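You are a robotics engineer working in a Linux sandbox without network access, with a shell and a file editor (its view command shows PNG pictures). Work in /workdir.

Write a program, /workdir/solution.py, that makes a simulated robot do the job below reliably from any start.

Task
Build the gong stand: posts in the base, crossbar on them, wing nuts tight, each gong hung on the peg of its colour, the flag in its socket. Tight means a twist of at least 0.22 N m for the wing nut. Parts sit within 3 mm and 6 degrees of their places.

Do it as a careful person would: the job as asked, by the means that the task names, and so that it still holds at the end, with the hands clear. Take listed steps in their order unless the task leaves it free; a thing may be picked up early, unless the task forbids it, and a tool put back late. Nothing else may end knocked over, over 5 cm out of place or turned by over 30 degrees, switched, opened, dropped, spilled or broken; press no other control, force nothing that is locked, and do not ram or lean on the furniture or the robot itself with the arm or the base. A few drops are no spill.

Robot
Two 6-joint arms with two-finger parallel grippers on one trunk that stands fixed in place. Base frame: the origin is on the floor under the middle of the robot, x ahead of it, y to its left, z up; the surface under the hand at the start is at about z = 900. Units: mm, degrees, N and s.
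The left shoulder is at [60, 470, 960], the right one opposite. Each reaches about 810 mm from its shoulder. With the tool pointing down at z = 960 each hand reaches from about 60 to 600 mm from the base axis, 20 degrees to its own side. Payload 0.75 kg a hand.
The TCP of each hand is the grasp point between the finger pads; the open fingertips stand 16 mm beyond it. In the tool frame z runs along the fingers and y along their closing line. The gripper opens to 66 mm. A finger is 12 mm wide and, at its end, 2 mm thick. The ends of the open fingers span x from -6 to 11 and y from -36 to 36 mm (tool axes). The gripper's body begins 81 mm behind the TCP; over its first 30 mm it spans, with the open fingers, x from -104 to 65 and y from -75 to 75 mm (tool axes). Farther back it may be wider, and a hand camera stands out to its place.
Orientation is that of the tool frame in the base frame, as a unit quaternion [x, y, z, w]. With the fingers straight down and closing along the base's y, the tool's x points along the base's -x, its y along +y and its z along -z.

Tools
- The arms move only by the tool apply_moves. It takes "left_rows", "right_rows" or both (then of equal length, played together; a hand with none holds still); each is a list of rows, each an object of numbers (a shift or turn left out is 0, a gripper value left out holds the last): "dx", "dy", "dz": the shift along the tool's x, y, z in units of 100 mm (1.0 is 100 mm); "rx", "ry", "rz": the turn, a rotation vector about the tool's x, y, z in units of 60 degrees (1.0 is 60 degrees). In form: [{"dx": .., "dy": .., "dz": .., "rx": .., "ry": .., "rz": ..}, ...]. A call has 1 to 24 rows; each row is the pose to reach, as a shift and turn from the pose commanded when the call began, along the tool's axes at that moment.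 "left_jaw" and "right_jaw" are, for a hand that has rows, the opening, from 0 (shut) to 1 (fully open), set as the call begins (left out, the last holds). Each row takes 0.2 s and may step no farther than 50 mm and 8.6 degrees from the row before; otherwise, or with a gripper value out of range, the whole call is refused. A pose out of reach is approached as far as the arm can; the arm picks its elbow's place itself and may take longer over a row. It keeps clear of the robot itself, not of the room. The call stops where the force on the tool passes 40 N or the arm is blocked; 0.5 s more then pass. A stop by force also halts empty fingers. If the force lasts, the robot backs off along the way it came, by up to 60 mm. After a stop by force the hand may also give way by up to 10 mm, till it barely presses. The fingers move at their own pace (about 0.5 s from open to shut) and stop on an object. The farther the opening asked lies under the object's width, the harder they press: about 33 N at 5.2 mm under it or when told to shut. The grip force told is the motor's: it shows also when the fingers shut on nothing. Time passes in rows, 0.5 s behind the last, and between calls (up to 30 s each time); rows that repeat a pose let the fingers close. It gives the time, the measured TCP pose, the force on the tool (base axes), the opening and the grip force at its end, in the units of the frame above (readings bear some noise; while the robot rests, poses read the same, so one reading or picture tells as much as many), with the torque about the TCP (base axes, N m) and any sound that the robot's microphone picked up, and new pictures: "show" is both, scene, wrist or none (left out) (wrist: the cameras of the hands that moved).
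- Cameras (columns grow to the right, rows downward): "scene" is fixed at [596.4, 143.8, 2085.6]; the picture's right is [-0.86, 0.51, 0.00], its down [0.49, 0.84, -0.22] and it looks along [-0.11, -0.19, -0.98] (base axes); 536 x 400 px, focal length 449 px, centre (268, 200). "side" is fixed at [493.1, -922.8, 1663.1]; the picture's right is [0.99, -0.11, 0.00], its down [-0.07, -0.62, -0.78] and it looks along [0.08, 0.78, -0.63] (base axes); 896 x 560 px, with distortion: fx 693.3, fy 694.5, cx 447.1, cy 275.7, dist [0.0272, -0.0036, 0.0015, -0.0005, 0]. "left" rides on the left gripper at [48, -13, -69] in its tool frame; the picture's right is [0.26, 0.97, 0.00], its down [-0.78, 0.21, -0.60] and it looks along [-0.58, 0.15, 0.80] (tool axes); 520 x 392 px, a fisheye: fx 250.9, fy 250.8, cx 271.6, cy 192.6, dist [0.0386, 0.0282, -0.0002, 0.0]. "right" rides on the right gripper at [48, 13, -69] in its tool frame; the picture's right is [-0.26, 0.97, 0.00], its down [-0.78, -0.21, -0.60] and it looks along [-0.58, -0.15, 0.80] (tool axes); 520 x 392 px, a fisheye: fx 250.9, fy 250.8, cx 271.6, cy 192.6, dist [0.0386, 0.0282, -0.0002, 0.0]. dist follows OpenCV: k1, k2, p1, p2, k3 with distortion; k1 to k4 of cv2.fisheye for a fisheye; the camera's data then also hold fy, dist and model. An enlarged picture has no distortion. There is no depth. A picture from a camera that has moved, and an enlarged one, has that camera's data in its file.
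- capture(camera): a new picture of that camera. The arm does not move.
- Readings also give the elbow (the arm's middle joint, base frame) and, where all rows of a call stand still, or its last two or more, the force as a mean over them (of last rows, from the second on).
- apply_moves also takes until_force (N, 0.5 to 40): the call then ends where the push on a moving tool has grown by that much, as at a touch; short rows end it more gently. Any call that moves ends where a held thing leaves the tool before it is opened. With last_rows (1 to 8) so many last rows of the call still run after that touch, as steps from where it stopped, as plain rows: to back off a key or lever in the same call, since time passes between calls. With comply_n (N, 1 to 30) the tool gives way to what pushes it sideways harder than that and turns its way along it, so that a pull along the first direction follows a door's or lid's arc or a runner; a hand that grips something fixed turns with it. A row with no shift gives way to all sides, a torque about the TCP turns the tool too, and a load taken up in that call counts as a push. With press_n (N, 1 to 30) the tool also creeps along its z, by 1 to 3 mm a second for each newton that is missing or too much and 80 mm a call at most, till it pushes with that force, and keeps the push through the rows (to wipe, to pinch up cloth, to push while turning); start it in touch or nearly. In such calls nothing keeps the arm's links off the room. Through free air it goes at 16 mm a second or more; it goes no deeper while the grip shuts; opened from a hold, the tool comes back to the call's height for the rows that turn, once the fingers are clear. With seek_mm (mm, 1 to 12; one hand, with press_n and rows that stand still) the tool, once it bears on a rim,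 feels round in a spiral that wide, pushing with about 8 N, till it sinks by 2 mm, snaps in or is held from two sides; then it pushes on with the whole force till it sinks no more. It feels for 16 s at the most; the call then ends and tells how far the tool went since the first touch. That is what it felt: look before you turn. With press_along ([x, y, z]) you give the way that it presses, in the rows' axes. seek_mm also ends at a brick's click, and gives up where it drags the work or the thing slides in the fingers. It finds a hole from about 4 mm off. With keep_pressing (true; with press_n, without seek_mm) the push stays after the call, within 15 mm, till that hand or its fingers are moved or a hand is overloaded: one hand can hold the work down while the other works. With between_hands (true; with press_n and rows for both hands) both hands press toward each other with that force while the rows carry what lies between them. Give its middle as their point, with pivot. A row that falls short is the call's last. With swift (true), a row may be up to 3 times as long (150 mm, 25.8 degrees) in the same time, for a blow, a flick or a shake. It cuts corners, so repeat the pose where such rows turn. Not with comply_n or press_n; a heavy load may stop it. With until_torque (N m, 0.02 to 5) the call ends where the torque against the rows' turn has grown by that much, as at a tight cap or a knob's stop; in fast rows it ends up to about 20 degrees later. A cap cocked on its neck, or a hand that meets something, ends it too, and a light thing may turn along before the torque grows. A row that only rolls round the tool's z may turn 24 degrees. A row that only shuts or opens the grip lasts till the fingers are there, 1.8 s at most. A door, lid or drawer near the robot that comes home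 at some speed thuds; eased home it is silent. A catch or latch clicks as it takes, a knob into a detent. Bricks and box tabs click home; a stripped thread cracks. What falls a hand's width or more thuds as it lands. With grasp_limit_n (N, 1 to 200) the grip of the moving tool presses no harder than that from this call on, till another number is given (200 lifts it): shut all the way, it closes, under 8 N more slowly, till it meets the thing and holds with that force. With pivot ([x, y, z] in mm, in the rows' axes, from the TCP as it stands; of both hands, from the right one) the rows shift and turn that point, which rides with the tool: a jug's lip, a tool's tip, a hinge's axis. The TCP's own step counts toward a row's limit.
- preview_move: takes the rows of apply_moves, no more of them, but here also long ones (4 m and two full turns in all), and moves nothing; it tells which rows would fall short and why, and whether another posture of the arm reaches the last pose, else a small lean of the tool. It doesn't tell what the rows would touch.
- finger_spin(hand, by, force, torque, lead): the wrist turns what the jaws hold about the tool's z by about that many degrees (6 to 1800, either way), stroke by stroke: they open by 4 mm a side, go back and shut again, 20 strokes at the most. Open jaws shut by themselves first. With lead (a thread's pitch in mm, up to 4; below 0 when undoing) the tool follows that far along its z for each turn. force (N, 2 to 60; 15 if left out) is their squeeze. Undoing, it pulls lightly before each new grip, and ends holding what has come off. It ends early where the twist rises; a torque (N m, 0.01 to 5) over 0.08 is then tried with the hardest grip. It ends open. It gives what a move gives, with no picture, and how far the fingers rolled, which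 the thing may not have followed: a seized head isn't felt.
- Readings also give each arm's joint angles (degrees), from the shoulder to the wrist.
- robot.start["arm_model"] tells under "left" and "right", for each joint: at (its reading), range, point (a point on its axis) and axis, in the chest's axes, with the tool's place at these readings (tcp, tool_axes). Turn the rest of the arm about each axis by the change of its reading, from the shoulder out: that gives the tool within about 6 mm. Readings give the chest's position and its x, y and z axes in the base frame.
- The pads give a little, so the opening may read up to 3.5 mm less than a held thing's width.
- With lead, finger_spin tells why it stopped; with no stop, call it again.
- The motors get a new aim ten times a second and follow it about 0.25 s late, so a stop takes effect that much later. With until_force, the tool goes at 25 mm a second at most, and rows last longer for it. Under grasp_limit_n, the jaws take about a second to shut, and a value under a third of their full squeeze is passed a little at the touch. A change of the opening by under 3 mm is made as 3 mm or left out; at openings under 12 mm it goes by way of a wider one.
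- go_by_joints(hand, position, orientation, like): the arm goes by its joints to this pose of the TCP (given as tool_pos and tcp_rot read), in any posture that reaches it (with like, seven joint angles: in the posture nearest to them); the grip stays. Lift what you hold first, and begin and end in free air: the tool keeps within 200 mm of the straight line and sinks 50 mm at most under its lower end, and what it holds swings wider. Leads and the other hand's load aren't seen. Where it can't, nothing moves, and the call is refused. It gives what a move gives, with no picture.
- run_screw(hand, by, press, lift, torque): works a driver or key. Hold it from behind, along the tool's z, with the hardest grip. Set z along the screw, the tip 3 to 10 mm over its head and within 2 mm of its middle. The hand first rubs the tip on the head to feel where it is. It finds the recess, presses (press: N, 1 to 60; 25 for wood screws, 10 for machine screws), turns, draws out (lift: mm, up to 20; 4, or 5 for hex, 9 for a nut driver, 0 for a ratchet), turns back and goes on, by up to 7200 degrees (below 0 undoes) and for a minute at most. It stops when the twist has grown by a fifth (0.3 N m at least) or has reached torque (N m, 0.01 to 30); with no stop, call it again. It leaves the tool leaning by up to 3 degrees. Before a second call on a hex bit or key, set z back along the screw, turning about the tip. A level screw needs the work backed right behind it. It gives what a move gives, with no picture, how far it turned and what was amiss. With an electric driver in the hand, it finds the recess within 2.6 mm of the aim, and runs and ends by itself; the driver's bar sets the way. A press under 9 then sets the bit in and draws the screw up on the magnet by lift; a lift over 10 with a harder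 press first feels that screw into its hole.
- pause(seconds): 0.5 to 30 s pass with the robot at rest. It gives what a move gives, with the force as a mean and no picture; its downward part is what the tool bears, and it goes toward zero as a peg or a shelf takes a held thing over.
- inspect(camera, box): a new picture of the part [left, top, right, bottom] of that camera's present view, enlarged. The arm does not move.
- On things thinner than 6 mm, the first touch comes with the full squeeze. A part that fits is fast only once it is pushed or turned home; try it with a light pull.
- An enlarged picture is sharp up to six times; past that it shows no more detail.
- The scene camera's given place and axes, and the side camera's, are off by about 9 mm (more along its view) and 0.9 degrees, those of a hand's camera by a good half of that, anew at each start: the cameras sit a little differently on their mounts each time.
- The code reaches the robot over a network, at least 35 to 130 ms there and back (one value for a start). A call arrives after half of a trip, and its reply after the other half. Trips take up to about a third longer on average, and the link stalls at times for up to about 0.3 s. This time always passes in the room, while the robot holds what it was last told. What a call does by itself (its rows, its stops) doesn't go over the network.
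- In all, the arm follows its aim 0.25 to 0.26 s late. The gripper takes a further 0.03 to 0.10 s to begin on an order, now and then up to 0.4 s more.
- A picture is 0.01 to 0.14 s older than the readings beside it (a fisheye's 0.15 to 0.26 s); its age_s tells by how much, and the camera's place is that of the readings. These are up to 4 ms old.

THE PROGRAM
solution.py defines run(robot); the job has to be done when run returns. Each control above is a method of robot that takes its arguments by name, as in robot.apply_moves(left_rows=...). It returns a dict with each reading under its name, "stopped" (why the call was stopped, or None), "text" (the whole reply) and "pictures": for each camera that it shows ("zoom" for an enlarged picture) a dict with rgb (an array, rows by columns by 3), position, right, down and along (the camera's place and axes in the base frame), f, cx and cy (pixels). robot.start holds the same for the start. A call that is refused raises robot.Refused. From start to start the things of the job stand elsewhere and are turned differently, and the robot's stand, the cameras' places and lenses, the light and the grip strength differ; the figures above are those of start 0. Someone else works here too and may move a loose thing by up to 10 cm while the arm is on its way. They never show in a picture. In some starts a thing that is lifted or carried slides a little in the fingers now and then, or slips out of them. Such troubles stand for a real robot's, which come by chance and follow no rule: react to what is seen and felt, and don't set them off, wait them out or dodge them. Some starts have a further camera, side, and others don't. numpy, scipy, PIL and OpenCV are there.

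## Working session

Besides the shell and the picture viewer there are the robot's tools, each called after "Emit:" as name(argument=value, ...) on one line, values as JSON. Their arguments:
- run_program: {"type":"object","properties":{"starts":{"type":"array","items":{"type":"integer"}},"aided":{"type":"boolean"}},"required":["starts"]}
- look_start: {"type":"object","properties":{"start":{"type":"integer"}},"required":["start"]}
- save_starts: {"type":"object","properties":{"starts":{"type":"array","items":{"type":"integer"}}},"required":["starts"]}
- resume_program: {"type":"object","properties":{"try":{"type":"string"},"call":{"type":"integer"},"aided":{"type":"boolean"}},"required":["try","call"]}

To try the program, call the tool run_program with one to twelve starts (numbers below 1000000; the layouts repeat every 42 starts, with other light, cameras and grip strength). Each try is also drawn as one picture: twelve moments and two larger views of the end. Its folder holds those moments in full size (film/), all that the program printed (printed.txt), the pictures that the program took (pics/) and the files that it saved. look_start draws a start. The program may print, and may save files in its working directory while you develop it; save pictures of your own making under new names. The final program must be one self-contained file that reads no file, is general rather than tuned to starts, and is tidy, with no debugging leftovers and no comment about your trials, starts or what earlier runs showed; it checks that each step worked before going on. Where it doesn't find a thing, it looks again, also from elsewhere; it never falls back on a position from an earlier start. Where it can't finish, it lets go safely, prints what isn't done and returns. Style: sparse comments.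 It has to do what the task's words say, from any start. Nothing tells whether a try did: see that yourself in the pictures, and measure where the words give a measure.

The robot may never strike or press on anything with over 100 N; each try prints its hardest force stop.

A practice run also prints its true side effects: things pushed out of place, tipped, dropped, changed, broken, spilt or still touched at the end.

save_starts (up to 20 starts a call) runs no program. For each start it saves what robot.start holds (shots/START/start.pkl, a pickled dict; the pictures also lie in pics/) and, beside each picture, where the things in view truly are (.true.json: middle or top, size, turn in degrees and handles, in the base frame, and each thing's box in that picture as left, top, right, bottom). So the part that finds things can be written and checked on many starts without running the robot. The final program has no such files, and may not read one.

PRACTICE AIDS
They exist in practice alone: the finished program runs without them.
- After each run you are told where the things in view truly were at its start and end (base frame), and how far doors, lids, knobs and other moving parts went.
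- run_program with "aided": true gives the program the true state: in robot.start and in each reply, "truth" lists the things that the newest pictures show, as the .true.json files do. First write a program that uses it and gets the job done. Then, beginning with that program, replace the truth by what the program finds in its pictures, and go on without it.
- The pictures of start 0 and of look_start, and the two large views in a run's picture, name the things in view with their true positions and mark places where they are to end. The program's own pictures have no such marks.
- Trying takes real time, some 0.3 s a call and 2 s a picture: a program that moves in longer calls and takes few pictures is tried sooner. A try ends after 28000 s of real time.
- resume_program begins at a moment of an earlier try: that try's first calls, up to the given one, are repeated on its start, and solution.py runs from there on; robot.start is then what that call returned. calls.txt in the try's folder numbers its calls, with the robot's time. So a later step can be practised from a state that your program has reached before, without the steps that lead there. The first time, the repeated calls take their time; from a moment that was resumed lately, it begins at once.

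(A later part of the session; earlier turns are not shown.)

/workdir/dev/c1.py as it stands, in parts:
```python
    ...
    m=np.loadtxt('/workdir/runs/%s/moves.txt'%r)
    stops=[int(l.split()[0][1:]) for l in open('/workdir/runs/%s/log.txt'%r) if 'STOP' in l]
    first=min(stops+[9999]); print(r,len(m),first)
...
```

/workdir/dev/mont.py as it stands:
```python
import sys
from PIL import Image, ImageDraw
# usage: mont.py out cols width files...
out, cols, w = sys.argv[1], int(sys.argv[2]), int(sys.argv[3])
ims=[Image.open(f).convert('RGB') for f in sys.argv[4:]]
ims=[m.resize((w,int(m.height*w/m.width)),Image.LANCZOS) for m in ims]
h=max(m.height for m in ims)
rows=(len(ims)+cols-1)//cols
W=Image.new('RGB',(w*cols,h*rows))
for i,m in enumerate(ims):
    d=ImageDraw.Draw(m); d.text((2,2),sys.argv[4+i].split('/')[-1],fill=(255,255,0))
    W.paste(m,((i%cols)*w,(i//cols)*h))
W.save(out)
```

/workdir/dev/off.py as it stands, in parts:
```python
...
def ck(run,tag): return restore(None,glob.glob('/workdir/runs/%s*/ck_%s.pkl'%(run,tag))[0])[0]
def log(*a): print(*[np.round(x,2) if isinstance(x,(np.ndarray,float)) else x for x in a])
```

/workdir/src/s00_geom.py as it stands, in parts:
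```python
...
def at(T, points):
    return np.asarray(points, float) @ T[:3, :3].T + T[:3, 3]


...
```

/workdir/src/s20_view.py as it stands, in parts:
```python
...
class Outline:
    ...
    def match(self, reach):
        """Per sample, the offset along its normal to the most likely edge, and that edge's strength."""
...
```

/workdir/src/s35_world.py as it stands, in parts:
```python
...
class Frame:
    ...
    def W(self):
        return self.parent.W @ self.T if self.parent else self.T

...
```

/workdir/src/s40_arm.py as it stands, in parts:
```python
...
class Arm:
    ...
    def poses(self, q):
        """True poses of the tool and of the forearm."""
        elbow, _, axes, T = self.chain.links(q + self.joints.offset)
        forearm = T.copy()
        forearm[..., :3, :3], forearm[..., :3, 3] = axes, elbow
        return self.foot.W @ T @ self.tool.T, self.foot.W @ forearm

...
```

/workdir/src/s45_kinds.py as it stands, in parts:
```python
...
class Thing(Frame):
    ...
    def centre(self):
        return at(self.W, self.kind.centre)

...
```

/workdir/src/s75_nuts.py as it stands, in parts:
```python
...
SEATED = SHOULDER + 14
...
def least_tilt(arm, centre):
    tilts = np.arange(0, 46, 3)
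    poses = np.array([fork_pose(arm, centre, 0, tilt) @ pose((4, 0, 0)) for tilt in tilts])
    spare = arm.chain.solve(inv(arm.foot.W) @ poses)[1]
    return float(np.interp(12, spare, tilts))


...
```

View /workdir/runs/038_start51/film.png

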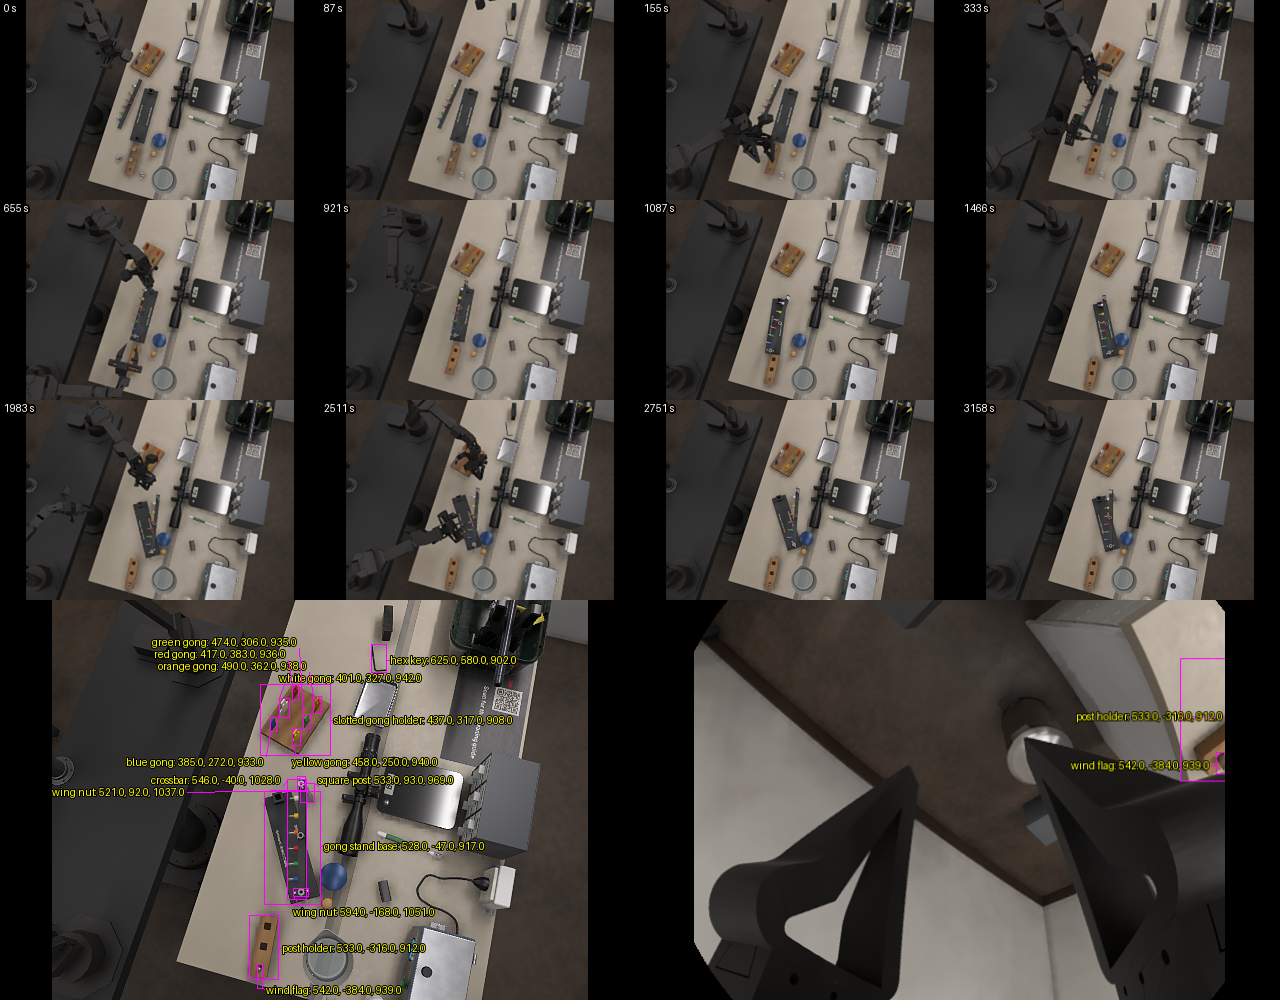

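```bash
cd /workdir/runs/038_start51; sed -n 323,420p log.txt | cut -c1-170; awk '$1>=448 && $1<=482' moves.txt | awk '{printf "%s %s aim %s %s %s %s %s %s q %s %s %s %s %s %s F %s %s %s T %s w %s\n",$1,$2,$3,$4,$5,$6,$7,$8,$9,$10,$11,$12,$13,$14,$15,$16,$17,$20,$NF}'
```

```text
[322 565/651] STEP 5 a wing nut tight
[328 585/666]   fit left crossbar q 0.68 sup 41 [ 0.1 -0.1 -0.2  0.1 -0.3 -0.2] sd [1.7 1.3 1.3 1.  1.2 1.1]
[329 585/667]   fit left wing_nut q 0.77 sup 44 [-0.  -0.6  0.6  0.4  0.5 -2.4] sd [1.5 1.4 1.2 1.4 1.8 2.5]
[331 587/669]   fit left crossbar q 0.65 sup 51 [-0.   0.1 -0.6  0.2 -1.3  0.1] sd [1.  1.  1.2 1.  1.1 1. ]
[332 587/670]   fit left wing_nut q 0.80 sup 47 [ 0.2 -0.3  0.6  0.1  0.3 -0.2] sd [1.  1.  1.2 1.3 1.4 1.2]
[341 608/696]   fit left post q 0.80 sup 33 [ 0.5 -0.  -0.  -0.4 -0.  -0.1] sd [1.9 1.5 1.3 1.2 1.7 1.5]
[341 608/697]   fit left crossbar q 0.69 sup 77 [ 0.3  0.3 -0.4  0.1  0.2  0.4] sd [1.4 1.2 1.3 1.  2.2 1.1]
[342 608/697]   fit left wing_nut q 0.71 sup 52 [-1.   1.3 -0.4  0.7 -0.3 -9.3] sd [ 1.5  1.4  1.2  1.7  1.8 14.7]
[354 628/718]   fit left post q 0.78 sup 32 [-0.3 -0.1  0.   0.2  0.7  0. ] sd [1.6 1.4 1.2 1.1 1.2 1.5]
[354 628/718]   fit left crossbar q 0.69 sup 73 [-0.2 -0.2 -0.5  0.1  0.   0.1] sd [1.4 1.2 1.3 1.  2.3 1.1]
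[355 628/719]   fit left wing_nut q 0.72 sup 53 [ 0.8 -0.1 -1.3  1.   0.8 -5.8] sd [ 1.4  1.3  1.2  1.7  1.8 14.7]
[363 645/738]   fit left post q 0.80 sup 33 [-1.   0.6  0.   0.1  0.7  0.1] sd [1.5 1.4 1.2 1.1 1.2 1.5]
[363 645/739]   fit left crossbar q 0.69 sup 75 [-0.1  0.5 -0.6  0.3  0.1  0.3] sd [1.4 1.2 1.3 1.  2.4 1.1]
[364 645/739]   fit left wing_nut q 0.70 sup 51 [ 1.3 -0.4 -0.8  0.4  1.1 -6.2] sd [ 1.4  1.3  1.2  1.6  1.9 14.8]
[372 663/761]   fit left post q 0.79 sup 32 [-0.2  0.5  0.   0.2  0.5 -0. ] sd [1.5 1.4 1.2 1.1 1.2 1.5]
[372 663/761]   fit left crossbar q 0.69 sup 74 [ 0.  -0.2 -0.1  0.1  0.2  0.3] sd [1.4 1.2 1.3 1.  2.4 1.1]
[373 663/762]   fit left wing_nut q 0.72 sup 52 [ 0.7 -0.2 -0.9 -0.2  0.5 -8.6] sd [ 1.4  1.2  1.2  1.6  2.  14.8]
[381 679/780]   fit left post q 0.81 sup 34 [-0.3  0.   0.   0.1  0.5  0. ] sd [1.5 1.4 1.2 1.1 1.2 1.5]
[381 679/780]   fit left crossbar q 0.69 sup 74 [-0.2  0.5 -0.4  0.1 -0.1  0.1] sd [1.4 1.2 1.3 1.  2.4 1.1]
[382 679/781]   fit left wing_nut q 0.73 sup 54 [  0.3   0.4  -0.5  -0.7  -0.6 -11.3] sd [ 1.4  1.3  1.2  1.6  2.1 14.8]
[392 698/799]   fit left post q 0.79 sup 31 [ 1.1 -1.3  0.  -0.3  0.4 -0.2] sd [1.5 1.4 1.2 1.1 1.2 1.5]
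[392 698/799]   fit left crossbar q 0.70 sup 74 [ 0.   0.3 -0.5 -0.1  0.   0.1] sd [1.4 1.2 1.3 1.  2.4 1.1]
[393 698/800]   fit left wing_nut q 0.72 sup 53 [-1.   1.6 -0.3 -0.4 -0.6 -8.8] sd [ 1.4  1.3  1.3  1.6  2.1 14.8]
[404 718/820]   fit left post q 0.80 sup 33 [-0.8  0.4  0.   0.1  0.5  0.1] sd [1.5 1.4 1.2 1.1 1.2 1.5]
[404 718/821]   fit left crossbar q 0.68 sup 73 [-0.3  0.2 -0.1  0.2  0.2  0.1] sd [1.4 1.2 1.3 1.  2.4 1.1]
[405 718/821]   fit left wing_nut q 0.70 sup 52 [ 1.2 -0.6 -0.6  0.8  0.4 -8.1] sd [ 1.4  1.2  1.3  1.6  2.1 14.8]
[414 735/847]   fit left post q 0.82 sup 34 [-0.4 -0.   0.  -0.   0.5  0. ] sd [1.5 1.4 1.2 1.1 1.2 1.5]
[414 735/847]   fit left crossbar q 0.68 sup 73 [-0.3 -0.2 -0.2  0.2  0.2  0.1] sd [1.4 1.2 1.3 1.  2.4 1.1]
[415 735/848]   fit left wing_nut q 0.72 sup 53 [-0.2  0.4  0.3  0.  -0.5 -8.8] sd [ 1.4  1.2  1.3  1.6  2.1 14.8]
[426 754/869]   fit left post q 0.80 sup 33 [ 0.   0.1  0.  -0.   0.4 -0. ] sd [1.5 1.4 1.2 1.1 1.2 1.5]
[426 754/869]   fit left crossbar q 0.68 sup 72 [-0.1  0.1 -0.1  0.3  0.2  0.2] sd [1.4 1.2 1.3 1.  2.4 1.1]
[427 754/870]   fit left wing_nut q 0.71 sup 50 [ 0.9  0.2 -0.9  0.1  0.6 -7.4] sd [ 1.4  1.3  1.3  1.6  2.1 14.8]
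[436 774/897]   fit left post q 0.82 sup 34 [-0.  -0.1  0.   0.1  0.2  0. ] sd [1.5 1.4 1.2 1.1 1.2 1.5]
[436 774/897]   fit left crossbar q 0.68 sup 72 [-0.5  0.   0.5 -0.6  0.1 -0.5] sd [1.4 1.2 1.3 1.  2.4 1.1]
[437 774/898]   fit left wing_nut q 0.73 sup 46 [ 0.5  0.4 -1.3 -0.1 -0.1 -5.9] sd [ 1.4  1.2  1.3  1.6  2.1 14.8]
[446 792/920]   fit left post q 0.85 sup 45 [-0.2  0.1  0.4  0.2  0.4  0.1] sd [1.5 1.5 1.2 1.1 1.2 1.5]
[446 792/920]   fit left crossbar q 0.67 sup 73 [ 0.5  0.3 -0.2  0.1  0.3 -0.2] sd [1.3 1.2 1.3 1.  2.3 1.1]
[447 792/921]   fit left wing_nut q 0.72 sup 47 [-0.2 -0.1 -0.5 -0.7 -1.  -8.3] sd [ 1.3  1.2  1.2  1.6  2.2 14.8]
[452 798/932] STOP apply_moves stopped in row 20 (left hand): the torque grew by the amount asked; the commanded pose is now the measured one
[470 822/959] TROUBLE NoWay the way is out of the left arm's reach path_through<line<pull_tight<tighten<attempt<attempt 
[470 822/959] STEP 5 a wing nut tight
[474 836/975]   fit left post q 0.20 sup 10 [0.1 2.1 0.3 0.6 0.3 0. ] sd [1.3 1.3 1.2 1.  1.1 1.4]
[474 836/975]   fit left post q 0.25 sup 10 [-0.2  2.   0.   0.3  0.  -0. ] sd [1.3 1.3 1.2 1.  1.1 1.4]
[474 836/975]   fit left crossbar q 0.12 sup 14 [ 0.3 -0.2  0.5  0.1  0.3 -0. ] sd [1.3 1.2 1.3 1.  1.5 1.1]
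[474 836/975]   fit left crossbar q 0.11 sup 10 [-2.6 -0.5 -0.8  0.2 -0.2 -0.6] sd [1.3 1.2 1.3 1.  1.5 1.1]
[474 836/975]   fit left post q 0.20 sup 13 [-2.3  2.3 -0.   0.3 -0.9  0.9] sd [3.1 3.1 3.1 3.  3.  3.2]
[474 836/975]   fit left post q 0.32 sup 12 [-1.3  1.7 -1.5 -0.8 -1.5  0.2] sd [3.1 3.1 3.1 3.  3.  3.2]
[474 836/976]   fit left crossbar q 0.19 sup 20 [-3.5 -1.9 -1.7 -1.9 -1.2  4.2] sd [3.1 3.1 3.1 3.  3.2 3. ]
[474 836/976]   fit left crossbar q 0.17 sup 16 [-3.6 -1.7 -1.4 -1.6 -0.7  4.2] sd [3.1 3.1 3.1 3.  3.2 3. ]
[475 836/977]   fit scene base q 0.76 sup 157 [-10.3   2.4   1.8   0.1   1.    4.8] sd [9.3 2.8 1.2 1.  1.  3.8]
[476 836/977]   fit left post q 0.63 sup 37 [-5.3  1.4 -4.  -0.4 -1.9 -0.2] sd [2.8 2.1 2.9 1.5 1.8 1.5]
[476 836/978]   fit left crossbar q 0.79 sup 44 [ 1.1 -0.8 -0.4 -0.2  1.8  0.1] sd [1.2 1.1 2.  1.1 1.6 1.1]
[477 836/978]   fit left wing_nut q 0.46 sup 31 [ 0.8  0.2  0.6  0.1  0.3 -0.3] sd [1.1 1.1 1.5 1.4 2.  1.2]
[477 836/979]   fit left wing_nut q 0.40 sup 20 [ 0.9  0.3 -0.1 -0.1  0.1 -0.2] sd [1.1 1.1 1.5 1.4 2.  1.2]
[477 836/979]   fit left wing_nut q 0.34 sup 26 [ 1.3 -0.  -0.3  3.4  1.3  0.3] sd [3.  3.  3.2 4.1 4.3 4.1]
[477 836/979]   fit left wing_nut q 0.46 sup 23 [ 2.2  0.5 -2.   0.9  3.   0.5] sd [3.  3.  3.2 4.1 4.3 4.1]
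[477 836/979]   fit left wing_nut q 0.48 sup 27 [ 2.6  0.6 -3.2  0.3  1.2  1.2] sd [6.  6.  6.1 8.1 8.2 8. ]
[479 839/981]   fit left post q 0.57 sup 44 [-1.2 -0.3  0.3 -0.2  1.3 -2.3] sd [7.4 7.4 7.1 3.5 3.5 3.6]
[479 839/981]   fit left crossbar q 0.66 sup 66 [-0.3 -0.3  1.2 -1.2 -0.8  0.6] sd [2.  1.1 3.  1.2 1.9 2.5]
[480 839/982]   fit left wing_nut q 0.44 sup 27 [ 0.7  0.7  1.3 -0.5  0.3 -0.9] sd [1.3 1.1 2.3 3.5 4.3 2.6]
[480 839/982]   fit left wing_nut q 0.41 sup 22 [ 0.7  0.7  1.2 -0.3  0.9 -0.6] sd [1.3 1.1 2.3 3.5 4.3 2.6]
[480 839/982]   fit left wing_nut q 0.41 sup 25 [ 0.7  0.6  1.4 -0.6  0.3  3.1] sd [3.1 3.  3.7 5.2 5.8 4.6]
[480 839/982]   fit left wing_nut q 0.43 sup 23 [1.  0.7 0.9 0.6 0.5 2.9] sd [3.1 3.  3.7 5.2 5.8 4.6]
[480 839/982]   fit left wing_nut q 0.42 sup 26 [ 0.7  0.7  1.4 -0.9  0.2  2. ] sd [6.  6.  6.4 8.7 9.  8.3]
[480 839/982]   fit left wing_nut q 0.37 sup 19 [0.9 0.5 0.8 2.4 0.1 1.3] sd [6.  6.  6.4 8.7 9.  8.3]
[480 839/982] TROUBLE Lost the wing nut is not where it was thought to be see<tighten<attempt<attempt 
[480 839/982] STEP 5 a wing nut tight
[485 857/993]   fit scene base q 0.83 sup 180 [ 0.5 -0.5  3.5 -0.   0.8 -0. ] sd [1.1 1.1 1.7 1.1 1.1 1. ]
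[487 861/996]   fit left wing_nut q 0.25 sup 11 [ 1.1  0.1 -6.3 -1.7 -3.8 49.6] sd [ 1.8  1.5  2.8  3.5  4.4 36.8]
[487 861/996]   fit left wing_nut q 0.33 sup 14 [ 1.1  0.1 -6.3 -1.1 -2.6 49. ] sd [ 1.8  1.5  2.8  3.5  4.4 36.8]
[487 861/996]   fit left wing_nut q 0.27 sup 11 [ 1.   0.6 -6.5  0.1 -1.9 49.2] sd [ 3.4  3.2  4.   5.2  5.9 37. ]
[487 861/996]   fit left wing_nut q 0.29 sup 12 [ 0.9  0.8 -6.3 -0.3 -2.6 49.2] sd [ 3.4  3.2  4.   5.2  5.9 37. ]
[487 861/996]   fit left wing_nut q 0.19 sup 8 [ -2.7   5.5 -17.    0.4 -11.1 -11.8] sd [ 6.2  6.1  6.5  8.7  9.1 37.7]
[487 861/996]   fit left wing_nut q 0.35 sup 13 [ 0.9  0.7 -6.2 -0.9 -2.6 63.4] sd [ 6.2  6.1  6.5  8.7  9.1 37.7]
[487 861/996] second_look 3.2s  wing nut False [ 490.  132. 1041.]
[501 861/1009]   fit scene base q 0.85 sup 178 [-0.1  0.4  2.   0.3  0.4 -0. ] sd [2.6 2.7 1.2 1.  1.  2.6]
[501 861/1009] find scene base True [501.  -3. 917.] [-0. -0.  1.] 6s
[501 861/1009] locate 12.9s  base  None [501.  -3. 917.]
[503 870/1011]   fit left wing_nut q 0.25 sup 10 [ 1.5  0.2 -7.6  1.1 -7.8 52.4] sd [ 2.1  1.7  2.6  3.5  4.4 36.8]
[503 870/1011]   fit left wing_nut q 0.28 sup 10 [ 1.5  0.4 -7.9  0.5 -7.9 52.2] sd [ 2.1  1.7  2.6  3.5  4.4 36.8]
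[503 870/1011]   fit left wing_nut q 0.29 sup 11 [  1.1   0.9  -8.2   2.  -10.6  63.9] sd [ 3.5  3.3  3.9  5.2  5.9 37. ]
[503 870/1011]   fit left wing_nut q 0.29 sup 10 [ 1.3  1.2 -8.1  2.1 -7.9 52.6] sd [ 3.5  3.3  3.9  5.2  5.9 37. ]
[503 870/1012]   fit left wing_nut q 0.29 sup 11 [ 1.   0.8 -7.9  3.  -1.8 53.2] sd [ 6.3  6.1  6.5  8.7  9.1 37.7]
[503 870/1012]   fit left wing_nut q 0.32 sup 11 [ 1.2  1.7 -8.2  4.5 -8.5 52.8] sd [ 6.3  6.1  6.5  8.7  9.1 37.7]
[503 870/1012] second_look 2.3s  wing nut False [ 492.  132. 1041.]
[503 870/1012] is_at 19.0s  wing nut post  False [ 492.  132. 1041.] [489. 132. 977.]
[516 870/1025] spots scene wing nut [ 492.  132. 1041.] [[492.0, 132.0, 1063.0], [528.0, 3.0, 919.0], [532.0, -32.0, 919.0], [465.0, 8.0, 919.0]]
[522 890/1040] HUNT 0.58 4s [ 492.  132. 1063.] [ 489.  131. 1045.] [-0. -0.  1.]
[522 890/1040]   fit left wing_nut q 0.59 sup 46 [ 0.6  1.1 -1.  -2.3 -1.4 -1.5] sd [2.1 2.1 2.1 3.8 3.8 3.8]
[526 904/1048]   fit left wing_nut q 0.74 sup 54 [-1.  -0.6  0.2  1.5 -0.1 -0.7] sd [1.8 1.6 1.7 2.  2.  2.3]
[526 904/1048] second_look 8.3s  wing nut True [ 488.  131. 1045.]
[530 915/1059]   fit left wing_nut q 0.70 sup 46 [-0.1 -0.7 -1.4  0.9 -1.4  0.3] sd [1.4 1.4 1.4 1.4 1.5 1.2]
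[530 915/1059] second_look 10.5s  wing nut True [ 488.  131. 1044.]
[530 915/1059] locate 47.3s  wing nut  None [ 488.  131. 1044.]
[530 915/1059] refind 77.0s  wing nut None [ 488.  131. 1044.]
[530 915/1059] CHECKPOINT 3 call 530 rss 629
[530 915/1059] STEP 3 a wing nut on its stud
[530 915/1064] plan 5.0s wing nut ('left', 5.2, array([ 0. , -0.9, -0.5]), array([ 0., 11., 19.])) ('left', 2.6, array([ 0. , -0.9, -0.5]), array([ 0., 11., 19.]))
448 1 aim -36.775 48.435 23.527 0.576 93.76 -52.334 q -37.165 49.671 23.251 0.646 94.494 -51.962 F -3.5 2.3 -2.5 T -0.03 w 50.2
449 1 aim -36.742 46.817 23.464 0.567 93.538 -52.215 q -37.134 49.579 23.075 0.625 94.264 -51.836 F 1.6 -1.1 -0.3 T -0.03 w 50.2
450 1 aim -36.725 46.652 23.594 0.583 93.505 -52.311 q -37.135 49.441 23.023 0.638 94.455 -51.947 F 0.3 -0.7 -0.6 T -0.02 w 50.2
451 1 aim -36.725 46.652 23.594 0.583 93.505 -52.311 q -37.064 48.886 23.272 0.535 93.863 -51.912 F 3.9 -3.6 1.1 T -0.01 w 19.2
452 1 aim -37.789 46.262 25.05 1.055 92.647 74.23 q -37.789 47.5 25.651 1.048 92.72 74.23 F -0.3 -0.2 0.8 T 0.02 w 19.0
453 1 aim -37.796 47.744 24.11 0.735 93.29 77.036 q -37.679 47.725 25.232 0.855 93.007 75.976 F -4.3 3.0 2.3 T 0.23 w 19.2
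454 1 aim -37.589 45.717 25.853 0.76 92.238 76.15 q -37.695 46.876 26.883 0.868 91.741 75.531 F 2.8 -3.3 4.3 T 0.1 w 19.4
455 1 aim -37.589 45.717 25.853 0.76 92.238 76.15 q -37.942 46.64 26.839 0.807 92.167 75.695 F -1.8 1.4 -1.2 T -0.03 w 0.0
456 1 aim -37.114 46.897 25.183 -0.079 92.365 79.328 q -37.688 47.156 26.073 0.276 92.332 78.458 F -4.2 3.6 2.4 T 0.05 w 0.0
457 1 aim -36.799 46.937 25.111 -0.917 92.499 82.502 q -37.365 47.203 26.064 -0.585 92.101 81.333 F -3.5 1.2 3.5 T 0.04 w 0.0
458 1 aim -36.486 47.045 24.917 -1.75 92.687 85.671 q -36.932 47.562 25.405 -1.769 92.605 84.766 F -4.0 1.6 2.9 T -0.02 w 0.0
459 1 aim -36.175 47.222 24.968 -2.577 92.975 88.831 q -36.601 47.274 26.007 -2.558 92.128 87.819 F -0.6 -0.2 6.8 T 0.06 w 0.0
460 1 aim -35.868 47.469 24.157 -3.393 93.364 91.978 q -36.384 47.508 25.538 -3.172 92.659 91.17 F 0.7 -1.5 3.0 T 0.03 w 0.0
461 1 aim -35.565 47.789 23.581 -4.198 93.855 95.107 q -36.012 47.702 25.187 -4.18 93.097 94.292 F 0.8 -0.3 2.4 T 0.01 w 0.0
462 1 aim -35.268 48.186 22.866 -4.988 94.452 98.216 q -35.77 48.499 23.683 -4.788 94.305 97.396 F -4.4 2.7 0.9 T 0.03 w 0.0
463 1 aim -34.978 48.664 21.999 -5.762 95.159 101.299 q -35.307 49.057 22.659 -5.853 95.03 100.552 F -0.4 0.2 2.4 T 0.05 w 0.0
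464 1 aim -34.695 49.231 20.968 -6.519 95.981 104.352 q -35.163 49.599 21.648 -6.345 95.877 103.378 F -2.3 2.0 0.7 T 0.0 w 0.0
465 1 aim -34.421 49.897 19.749 -7.257 96.928 107.371 q -34.869 50.04 20.855 -7.102 96.53 106.517 F -3.3 2.3 3.2 T 0.02 w 0.0
466 1 aim -34.157 50.677 18.312 -7.976 98.013 110.348 q -34.547 50.816 19.462 -7.959 97.697 109.446 F -3.9 1.1 1.2 T 0.01 w 0.0
467 1 aim -33.903 51.597 16.606 -8.677 99.259 113.277 q -34.317 51.821 17.583 -8.544 99.089 112.37 F -3.9 1.4 1.8 T 0.05 w 0.0
468 1 aim -33.661 52.698 14.546 -9.363 100.706 116.144 q -34.019 52.544 16.255 -9.428 100.046 115.285 F -4.0 2.4 2.2 T 0.05 w 0.0
469 1 aim -33.43 54.062 11.965 -10.04 102.436 118.929 q -33.771 54.027 13.445 -9.988 101.927 117.97 F -4.2 0.9 2.5 T 0.05 w 0.0
470 1 aim -33.212 55.906 8.427 -10.724 104.66 121.577 q -33.491 55.323 10.997 -10.799 103.582 120.835 F -3.2 1.6 2.2 T 0.04 w 0.0
471 1 aim -33.212 55.906 8.427 -10.724 104.66 121.577 q -33.555 54.956 11.22 -10.822 103.108 121.358 F 0.8 -0.7 9.6 T -0.13 w 12.1
473 1 aim -36.907 45.386 22.91 0.76 92.35 -43.938 q -37.191 45.597 24.122 0.654 92.023 -44.046 F 0.5 -1.3 0.7 T -0.03 w 50.5
478 1 aim -38.584 47.952 22.817 0.95 99.067 -51.426 q -38.062 47.933 24.492 0.703 98.084 -51.397 F 0.3 -0.2 -0.1 T -0.01 w 50.5
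482 1 aim 25.123 -14.302 95.009 -0.029 95.513 0.328 q 24.433 -13.89 95.502 0.406 95.845 -0.71 F 1.6 0.5 0.8 T 0.01 w 50.5
```

```bash
cd /workdir/dev; cat off.py; cat > /tmp/a1.py <<'EOF'
from off import *
w=ck('038_start51','5'); w=w[0] if isinstance(w,tuple) else w
arm=w.left; nut=min(w.nuts,key=lambda n:-n.centre[1]); post=nut.parent
print(post.W[:3,3], nut.W[:3,3], least_tilt(arm,at(post.W,(SEATED+12)*Z)))
for l in open('/workdir/runs/038_start51/moves.txt'):
    v=np.array(l.split(),float)
    if 395<=v[0]<=458 and v[1]==1:
        o=[]
        for q in (v[2:8],v[8:14]):
            T=arm.poses(q)[0]; o.append((at(T,(4,0,16))-at(post.W,126*Z)).round(1))
        print(int(v[0]),'aim',o[0],'is',o[1],'q6 %.0f'%v[13],'F',v[14:17],'T',v[19],'w',v[-1])
EOF
PYTHONPATH=. python3 /tmp/a1.py
```

```text
import sys; sys.path.insert(0,'/workdir/dev'); exec(open('/workdir/dev/lib.py').read())
import os; os.makedirs('/tmp/off',exist_ok=True); os.chdir('/tmp/off')
exec(open('/workdir/dev/h.py').read())
def ck(run,tag): return restore(None,glob.glob('/workdir/runs/%s*/ck_%s.pkl'%(run,tag))[0])[0]
def log(*a): print(*[np.round(x,2) if isinstance(x,(np.ndarray,float)) else x for x in a])Traceback (most recent call last):
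  File "/tmp/a1.py", line 1, in <module>
    from off import *
  File "/workdir/dev/off.py", line 1, in <module>
    import sys; sys.path.insert(0,'/workdir/dev'); exec(open('/workdir/dev/lib.py').read())
                                                   ~~~~^^^^^^^^^^^^^^^^^^^^^^^^^^^^^^^^^^^^
  File "<string>", line 3, in <module>
  File "/workdir/src/s00_geom.py", line 9, in <module>
    import cv2
ModuleNotFoundError: No module named 'cv2'
```

```bash
cd /workdir/runs/038_start51; python3 ../../dev/mont.py /workdir/pics/m.png 3 400 f0332_left_wing_nut.jpg f0437_left_wing_nut.jpg f0447_left_wing_nut.jpg f0477_left_wing_nut.jpg f0487_left_wing_nut.jpg f0526_left_wing_nut.jpg; grep -n "def nut_shape" -A22 /workdir/src/s15_parts.py
```

```text
58:def nut_shape():
59-    s = Shape()
60-    s.lathe([(8.5, .2), (8.5, 11.8)])
61-    s.round_hole(3.3, 11.4)
62-    s.round_hole(3.3, .6, facing=-1)
63-    for turn in (0, 180):
64-        s.prism([(8, 2.9), (15.8, 8.1), (17.8, 20.6), (12.5, 22.7), (8, 12.5)], -1.95, 1.95,
65-                pose(R=rot(Z, turn)) @ UPRIGHT, trim=1, skip=(4,), sharp=False)
66-    return s
67-
68-
69-def flag_shape():
70-    s = Shape()
71-    s.lathe([(2.5, 0), (4, 2), (4, 14)], top=False)
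72-    s.lathe([(6, 14), (6, 40.2), (2, 44)], top=False)
73-    s.lathe([(2, 44), (2, 75)], foot=False)
74-    s.prism([(2, 50), (36.2, 62), (2, 74.4)], -.75, .75, UPRIGHT, skip=(2,), sharp=False)
75-    return s
76-
77-
78-def holder_shape(sx, sy, sz):
79-    s = Shape()
80-    s.block(sx, sy, 0, sz, trim=6, sharp=False)
```

View /workdir/pics/m.png

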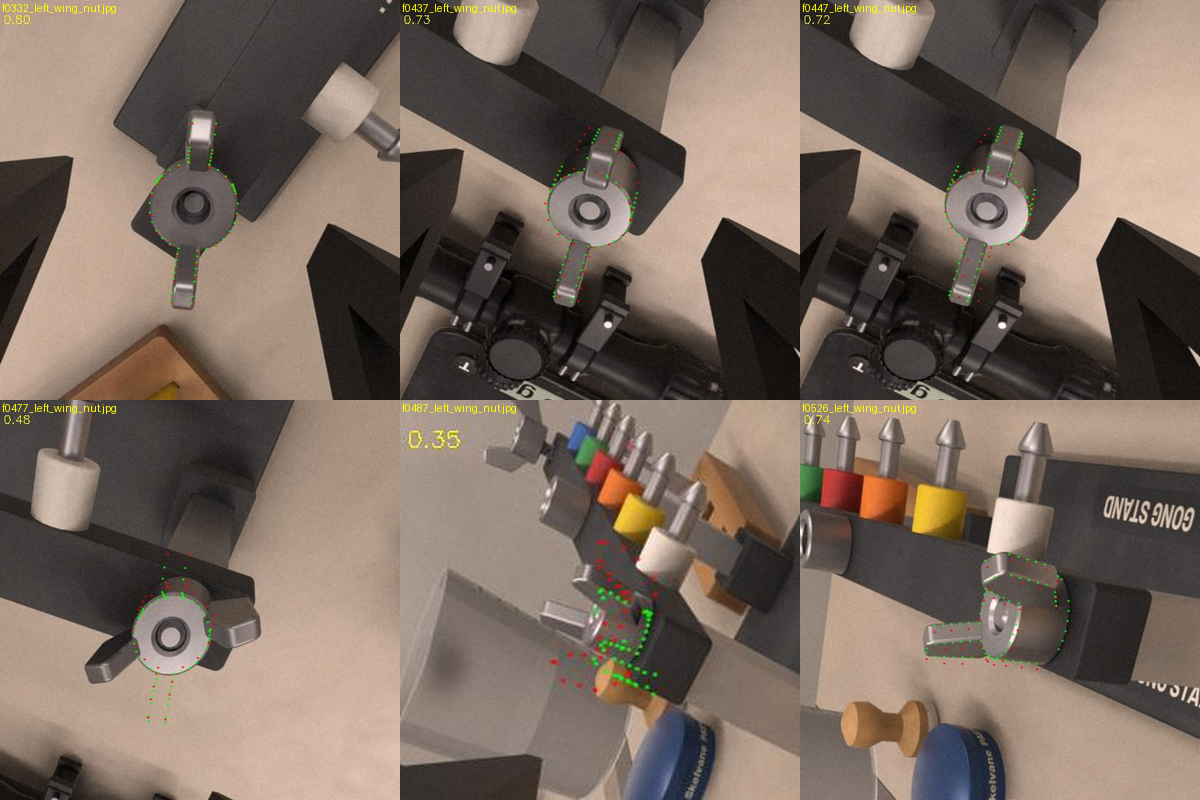

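```bash
cd /workdir/dev; cat > /tmp/a2.py <<'EOF'
from off import *
import re
out=[]
for d in sorted(glob.glob('/workdir/runs/03[3478]_start*')):
    if not os.path.exists(d+'/ck_7.pkl'): continue
    try: w=ck(os.path.basename(d),'7')
    except Exception as e: print(d,e); continue
    M=np.array([l.split() for l in open(d+'/moves.txt')],float)
    for l in open(d+'/log.txt'):
        m=re.match(r'\[(\d+) .*pull_tight (\S+) (\S+) (\S+)',l)
        if not m: continue
        n=int(m[1]); i=np.flatnonzero(M[:,0]<=n)[-1]; k=int(m[2])//3
        arm=w.left if M[i,1]==1 else w.right
        z=lambda j:at(arm.poses(M[j,8:14])[0],(4,0,16))[2]-w.posts[0].W[2,3]-126
        out.append('%s %s z %4.1f>%4.1f>%4.1f>%4.1f w %.1f>%s turn %s T %s elbow %.0f'%(d[-11:].replace('_start','/'),arm.name[0],z(i-k-2),z(i-k-1),z(i-k),z(i),M[i-k,-1],m[4],m[2],m[3],M[i,10]))
print('\n'.join(out))
EOF
PYTHONPATH=.:$PYTHONPATH python3 /tmp/a2.py
```

```text
038/42 l z  5.7> 5.4> 5.7> 5.5 w 17.9>17.3 turn 6 T 0.41 elbow 26
038/42 r z  5.6> 5.6> 5.6> 5.6 w 16.0>16.2 turn 3 T 0.4 elbow 48
038/49 l z  6.7> 6.7> 6.5> 6.3 w 16.7>16.7 turn 6 T 0.41 elbow 25
038/49 r z  7.0> 7.0> 7.0> 7.0 w 16.7>16.7 turn 3 T 0.41 elbow 27
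038/50 l z  6.3> 6.2> 6.3> 6.3 w 15.9>15.9 turn 3 T 0.46 elbow 25
038/50 r z  7.1> 7.1> 6.9> 6.9 w 15.6>15.9 turn 3 T 0.43 elbow 50
038/67 l z  5.7> 5.6> 5.6> 5.7 w 16.4>16.4 turn 3 T 0.39 elbow 23
038/67 r z  3.2> 3.1> 3.1> 3.1 w 16.1>16.1 turn 3 T 0.42 elbow 38
038/70 l z  6.2> 6.1> 5.9> 5.9 w 15.6>15.8 turn 3 T 0.41 elbow 37
038/70 r z  7.2> 7.1> 7.4> 7.5 w 15.6>16.0 turn 9 T 0.44 elbow 53
038/71 l z  6.4> 6.4> 6.2> 6.2 w 16.5>16.5 turn 6 T 0.42 elbow 25
038/71 r z  9.2> 9.2> 9.2> 9.0 w 15.8>15.8 turn 3 T 0.5 elbow 28
038/85 l z  5.2> 5.1> 5.0> 5.0 w 16.6>16.6 turn 3 T 0.46 elbow 26
038/85 r z  5.5> 5.5> 5.4> 5.4 w 15.7>15.7 turn 3 T 0.42 elbow 56
```

```bash
cd /workdir/runs; for s in 67 49 50 70 71; do echo "== $s"; grep -E "TROUBLE|STOP|is_at|refind|HUNT|RAKE|SOUND" 038_start$s/log.txt | grep -v "torque grew" | cut -c1-170 | head -42; done
```

```text
== 67
[271 485/546] TROUBLE Lost the wing nut is not where it was thought to be reach_for<pick<bring<fetch<start_nut<attempt<attempt 
[293 526/612] HUNT 0.64 8s [ 435. -317.  912.] [ 431. -316.  907.] [-0.   0.8 -0.5]
[295 536/620] refind 73.9s  wing nut None [ 430. -316.  907.]
== 49
[256 478/533] TROUBLE Lost the wing nut is not where it was thought to be reach_for<pick<bring<fetch<start_nut<attempt<attempt 
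[271 502/564] HUNT 0.64 9s [ 390. -105.  912.] [ 385. -102.  907.] [-0.  1.  0.]
[274 515/573] refind 40.2s  wing nut None [ 385. -101.  908.]
[328 626/705] TROUBLE Lost the post is not where it was thought to be look<enter<start_nut<attempt<attempt 
[337 647/725] is_at 11.4s  post base  True [543. 146. 977.] [535.  10. 917.]
[337 647/725] refind 19.9s  post None [543. 146. 977.]
[846 1482/1747] STOP apply_moves stopped in row 7 (left hand): the held thing left the tool; the commanded pose is now the measured one
[846 1484/1747] TROUBLE Slipped the red gong slipped from the left hand review<send<_send2<_send4<play<follow<travel<go<enter<hang_gong<attempt<attempt 
[854 1500/1763] is_at 5.7s  red gong gong holder  False [505. 331. 989.] [530. 311. 908.]
[868 1513/1791] HUNT 0.83 5s [532. 347. 926.] [540. 351. 918.] [-0. -1.  0.]
[873 1530/1806] refind 55.7s  red gong None [539. 351. 919.]
[887 1551/1836] STOP apply_moves stopped in row 17 (left hand): the held thing left the tool; the commanded pose is now the measured one
[887 1556/1836] TROUBLE Slipped the red gong slipped from the left hand review<send<_send2<_send4<play<follow<travel<go<pass_to<bring<fetch<hang_gong<attempt<attempt 
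[893 1567/1847] is_at 4.9s  red gong gong holder  False [ 475.  371. 1095.] [530. 311. 908.]
[907 1580/1872] HUNT 0.84 6s [442. 288. 910.] [440. 286. 902.] [-0.  1.  0.]
[909 1591/1881] refind 42.3s  red gong None [439. 286. 902.]
== 50
[165 321/350] STOP apply_moves stopped in row 7 (right hand): the held thing left the tool; the commanded pose is now the measured one
[165 323/350] TROUBLE Slipped the crossbar slipped from the right hand review<send<_send2<_send4<play<line<pick<bring<lay_bar<attempt<attempt 
[188 351/380] refind 28.5s  crossbar None [293. -88. 914.]
[610 1092/1299] STOP apply_moves stopped in row 15 (right hand): the held thing left the tool; the commanded pose is now the measured one
[610 1095/1299] TROUBLE Slipped the blue gong slipped from the right hand review<send<_send2<_send4<play<follow<travel<go<enter<hang_gong<attempt<attempt 
[636 1129/1335] HUNT 0.87 4s [ 362. -266.  912.] [ 363. -269.  901.] [-0. -1.  0.]
[641 1146/1348] refind 47.1s  blue gong None [ 363. -269.  901.]
[687 1209/1425] STOP apply_moves stopped in row 7 (left hand): the held thing left the tool; the commanded pose is now the measured one
[687 1211/1425] TROUBLE Slipped the white gong slipped from the left hand review<send<_send2<_send4<play<line<pick<bring<fetch<hang_gong<attempt<attempt 
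[695 1230/1441] is_at 4.5s  white gong gong holder  True [331. 286. 944.] [369. 279. 908.]
[695 1230/1441] refind 12.9s  white gong None [331. 286. 944.]
[920 1606/1926] STOP apply_moves stopped in row 5 (left hand): the held thing left the tool; the commanded pose is now the measured one
[920 1608/1927] TROUBLE Slipped the orange gong slipped from the left hand review<send<_send2<_send4<play<follow<travel<go<enter<hang_gong<attempt<attempt 
[928 1623/1939] is_at 4.6s  orange gong gong holder  False [400. 286. 988.] [367. 280. 908.]
[948 1638/1961] HUNT 0.23 4s [400. 286. 928.] [426. 307. 925.] [ 0.2 -0.7  0.7]
[969 1688/2018] is_at 8.1s  orange gong crossbar  False [400. 286. 988.] [ 407.  -49. 1034.]
[969 1688/2018] TROUBLE Trouble the orange gong is nowhere to be seen locate<refind<attempt<attempt 
[976 1712/2040] is_at 7.7s  orange gong gong holder  False [400. 286. 988.] [367. 280. 908.]
[996 1727/2072] HUNT 0.22 6s [400. 286. 928.] [400. 313. 962.] [ 0.  -0.7  0.8]
[1019 1785/2138] is_at 10.2s  orange gong crossbar  False [400. 286. 988.] [ 407.  -49. 1034.]
[1019 1785/2138] TROUBLE Trouble the orange gong is nowhere to be seen locate<refind<attempt<attempt 
[1025 1805/2154] is_at 4.6s  orange gong gong holder  False [400. 286. 988.] [367. 280. 908.]
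[1044 1818/2178] HUNT 0.22 5s [400. 286. 928.] [424. 295. 926.] [1.  0.1 0.1]
[1067 1879/2245] is_at 9.1s  orange gong crossbar  False [400. 286. 988.] [ 407.  -49. 1034.]
[1067 1879/2245] TROUBLE Trouble the orange gong is nowhere to be seen locate<refind<attempt<attempt 
[1074 1897/2261] is_at 4.6s  orange gong gong holder  False [400. 286. 988.] [367. 280. 908.]
[1094 1912/2285] HUNT 0.38 4s [400. 286. 928.] [420. 287. 908.] [-0.6 -0.8  0.1]
[1103 1938/2314] HUNT 0.73 5s [477. 302. 911.] [461. 304. 912.] [-0.1 -1.  -0.3]
[1109 1961/2333] refind 88.2s  orange gong None [460. 304. 912.]
== 70
[247 439/548] RAKE wing nut [ 480. -405.  909.]
[261 499/606] TROUBLE Lost the wing nut is not where it was thought to be bring<fetch<start_nut<attempt<attempt 
[278 524/638] HUNT 0.64 7s [ 460. -395.  910.] [ 461. -401.  908.] [0.2 1.  0. ]
[280 531/644] refind 38.2s  wing nut None [ 462. -401.  909.]
[280 531/657] RAKE wing nut [ 462. -401.  909.]
[290 565/686] TROUBLE Lost the wing nut is not where it was thought to be bring<fetch<start_nut<attempt<attempt 
[306 582/708] HUNT 0.20 4s [ 432. -344.  979.] [ 438. -330.  998.] [-0.8  0.  -0.6]
[311 595/723] HUNT 0.59 4s [ 388. -381.  912.] [ 412. -392.  908.] [-0.3  1.  -0. ]
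[313 604/730] refind 43.9s  wing nut None [ 412. -391.  909.]
[346 663/801] STOP apply_moves stopped in row 3 (right hand): the held thing left the tool; the commanded pose is now the measured one
[346 664/801] TROUBLE Slipped the wing nut slipped from the right hand review<send<_send2<_send4<play<line<enter<start_nut<attempt<attempt 
[354 683/817] is_at 5.2s  wing nut post  False [ 399. -171. 1062.] [ 399. -173.  977.]
[369 696/839] HUNT 0.56 4s [ 387. -272.  910.] [ 391. -275.  910.] [ 0. -0.  1.]
[375 718/859] refind 55.7s  wing nut None [ 390. -275.  910.]
[387 749/887] TROUBLE Lost the wing nut is not where it was thought to be close_on<reach_for<pick<bring<fetch<start_nut<attempt<attempt 
[404 773/915] HUNT 0.53 4s [ 379. -276.  910.] [ 379. -278.  910.] [ 0. -0.  1.]
[407 785/924] refind 36.7s  wing nut None [ 379. -279.  911.]
[713 1299/1585] TROUBLE Lost the blue gong is not where it was thought to be reach_for<pick<bring<fetch<hang_gong<attempt<attempt 
[720 1316/1599] is_at 3.9s  blue gong gong holder  True [291. 237. 934.] [355. 264. 908.]
[720 1316/1599] refind 14.0s  blue gong None [291. 237. 934.]
== 71
[175 323/348] STOP apply_moves stopped in row 7 (right hand): the held thing left the tool; the commanded pose is now the measured one
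[175 325/348] TROUBLE Slipped the crossbar slipped from the right hand review<send<_send2<_send4<play<follow<travel<go<pass_to<bring<lay_bar<attempt<attempt 
[195 347/372] refind 22.0s  crossbar None [442. -47. 914.]
[322 534/604] TROUBLE Lost the wing nut is not where it was thought to be reach_for<pick<bring<fetch<start_nut<attempt<attempt 
[344 562/640] HUNT 0.60 6s [ 430. -359.  912.] [ 430. -368.  909.] [-0.  1.  0.]
[347 574/648] refind 44.3s  wing nut None [ 431. -368.  909.]
```

```bash
cd /workdir; sed -n '/^class Outline/,$p' src/s20_view.py
```

```text
class Outline:
    """The visible edge samples of placed shapes in a view, and how they shift with a twist about the pivot."""

    def __init__(self, view, placed, others, pivot):
        eye, rows = view.T[:3, 3], []
        for shape, T in placed:
            r = shape.seen_from(at(inv(T), eye))
            rows.append(np.c_[at(T, r[:, :3]), r[:, 3:6] @ T[:3, :3].T, r[:, 6:]])
        self.keep = np.zeros(sum(map(len, rows)), bool)
        rows = np.vstack(rows)
        index = np.flatnonzero(view.inside(view.pixels(rows[:, :3])) & ((rows[:, :3] - eye) @ view.T[:3, 2] > 10))
        for shapes, grow in ((placed, -.35), (others, .3)):
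            for shape, T in shapes:
                index = index[~shape.hides(at(inv(T), eye), at(inv(T), rows[index, :3]), grow)]
        self.keep[index] = True
        rows = rows[index]
        self.view, self.points, self.sign = view, rows[:, :3], rows[:, 7]
        self.uv = view.pixels(self.points)
        slide = np.stack([view.pixels(self.points + .05 * a) - self.uv for a in (X, Y, Z)], -1) / .05
        tangent = np.einsum("nij,nj->ni", slide, rows[:, 3:6])
        self.normal = unit(tangent)[:, ::-1] * (-1, 1)
        self.weight = np.minimum(np.linalg.norm(tangent, axis=1) * rows[:, 6] / 4, 1)
        arm = np.radians(self.points - pivot)
        self.jac = np.concatenate([slide, np.cross(arm[:, None], slide)], 2)

    def scores(self, twists, slack):
        maps = self.view.edge_maps(slack)
        pick = np.arange(0, len(self.uv), len(self.uv) // 350 + 1)
        towards = self.normal[pick] * np.where(self.sign[pick] < 0, -1, 1)[:, None]
        way = np.round(np.arctan2(towards[:, 1], towards[:, 0]) * 8 / np.pi).astype(int) % 16
        way = np.where(self.sign[pick] == 0, 16 + way % 8, way)
        u, v = ((self.uv[pick, k] + .5).astype(np.float32) + (twists @ self.jac[pick, k].T).astype(np.float32)
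                for k in (0, 1))
        u, v = np.clip(u, 0, self.view.width - 1).astype(int), np.clip(v, 0, self.view.height - 1).astype(int)
        return maps[way, v, u] @ self.weight[pick] / self.weight[pick].sum() / 255

    def match(self, reach):
        """Per sample, the offset along its normal to the most likely edge, and that edge's strength."""
        steps = np.arange(-np.ceil(reach) - 2, np.ceil(reach) + 2.1, .5)
        line = self.uv[:, None] + steps[None, :, None] * self.normal[:, None]
        side = self.normal[:, None, ::-1] * (1, -1)
        lanes = np.array([self.view.sample(line + k * side) for k in (-1, 0, 1)])
        values, askew = lanes.mean(0), ((lanes[2] - lanes[0])[:, 2:-2] ** 2).mean(2)
        rise = values[:, 2:] - values[:, :-2]
        power = np.sqrt((rise ** 2).mean(2))
        contrast = (power / (values[:, 1:-1].mean(2) + 40))[:, 1:-1]
        right = (rise.mean(2) * self.sign[:, None] >= 0)[:, 1:-1]
        before, here, after = power[:, :-2], power[:, 1:-1], power[:, 2:]
        offset = steps[2:-2] + .25 * (before - after) / np.minimum(before - 2 * here + after, -1e-6)
        peak = (here >= before) & (here > after) & right
        strength = np.where(peak, contrast ** 2 / (contrast ** 2 + .025 ** 2) / (1 + (askew / (here ** 2 + .1)) ** 2), 0)
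        offset = np.where(peak, offset, 0)
        best = (strength * (contrast + .1) * np.exp(-.5 * (offset / (.6 * reach)) ** 2)).argmax(1)
        rows = np.arange(len(best))
        return offset[rows, best], strength[rows, best]


class Fit:
    """Moves placed shapes as one body, within a prior spread, till their edges lie on those in the view."""

    def __init__(self, view, placed, cov, pivot, others=()):
        self.placed, self.others, self.pivot = placed, others, pivot
        self.root = np.linalg.cholesky(cov + 1e-6 * np.eye(6))
        self.prior = np.linalg.inv(self.root @ self.root.T)
        self.d, self.quality, self.support, self.info = np.zeros(6), 0.0, 0.0, np.zeros((6, 6))
        line = self.outline(view, self.d)
        if len(line.uv) < 8:
            return
        doubt = np.sqrt(((line.jac @ self.root) ** 2).sum((1, 2)).mean())
        shrink = int(np.clip(min(doubt / 7, np.ptp(line.uv, axis=0).max() / 45), 1, 4))
        small = view.shrunk(shrink)
        starts = [self.d] + (self.search(small) if doubt > 1.5 else [])
        best = max((self.refine(small, d) for d in starts), key=lambda result: result[0])
        if shrink > 1:
            best = self.refine(view, best[1])
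        _, self.d, self.quality, self.support, self.info = best

    def outline(self, view, d):
        move = twist(d, self.pivot)
        return Outline(view, [(shape, move @ T) for shape, T in self.placed], self.others, self.pivot + d[:3])

    def search(self, view):
        line = self.outline(view, np.zeros(6))
        if len(line.uv) < 8:
            return []
        shift = line.jac @ self.root
        gains, axes = np.linalg.eigh(np.einsum("nij,nik->jk", shift, shift) / len(shift))
        gains = np.sqrt(np.maximum(gains, 1e-9))
        slack = next((s for s in (1, 2, 4) if np.prod(np.maximum(3 * gains / s, 1)) < 3000), 8)
        trials = np.r_[np.zeros((1, 6)), RNG.normal(size=(4000, 6))]
        while True:
            scores = line.scores(trials @ self.root.T, slack) - .004 * (trials ** 2).sum(1)
            order, best = np.argsort(-scores), []
            while len(order) and len(best) < (12 if slack > 1 else 3):
                best.append(trials[order[0]])
                order = order[np.linalg.norm((trials[order] - best[-1]) @ axes * gains, axis=1) > 1.5 * slack]
            if slack == 1:
                return [self.root @ b for b in best]
            jitter = RNG.normal(size=(len(best), 200, 6)) * np.minimum(.7 * slack / gains, .7)
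            trials = np.r_[best, (np.array(best)[:, None] + jitter @ axes.T).reshape(-1, 6)]
            slack //= 2

    def refine(self, view, d):
        for reach in (4, 3, 2.5, 2):
            line = self.outline(view, d)
            if len(line.uv) < 8:
                return -1.0, d, 0.0, 0.0, np.zeros((6, 6))
            offset, strength = line.match(reach)
            jac, step = np.einsum("ni,nij->nj", line.normal, line.jac), np.zeros(6)
            for _ in range(4):
                trust = line.weight * strength / (1 + ((offset - jac @ step) / (.4 * reach)) ** 2) ** 2
                info = (jac.T * trust) @ jac
                step = np.linalg.solve(info + self.prior, (jac.T * trust) @ offset - self.prior @ d)
            d = untwist(twist(step, self.pivot + d[:3]) @ twist(d, self.pivot), self.pivot)
        slack = max(.9, .25 * view.scale(self.pivot))
        support = float((line.weight * strength) @ np.exp(-.5 * ((offset - jac @ step) / slack) ** 2))
        quality = support / line.weight.sum()
        return quality - .004 * d @ self.prior @ d, d, quality, support, info

    def measurement(self, view):
        """Rows and values of unit noise; edges err together, so only a few count as independent."""
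        gain = min(10 / max(self.support, 1), .5) / (.3 + .2 * view.scale(self.pivot)) ** 2
        sizes, axes = np.linalg.eigh(self.info)
        sizes, axes = sizes[sizes > 1e-6], axes[:, sizes > 1e-6]
        return (axes * np.sqrt(gain * sizes)).T, axes.T @ (self.info + self.prior) @ self.d * np.sqrt(gain / sizes)
```

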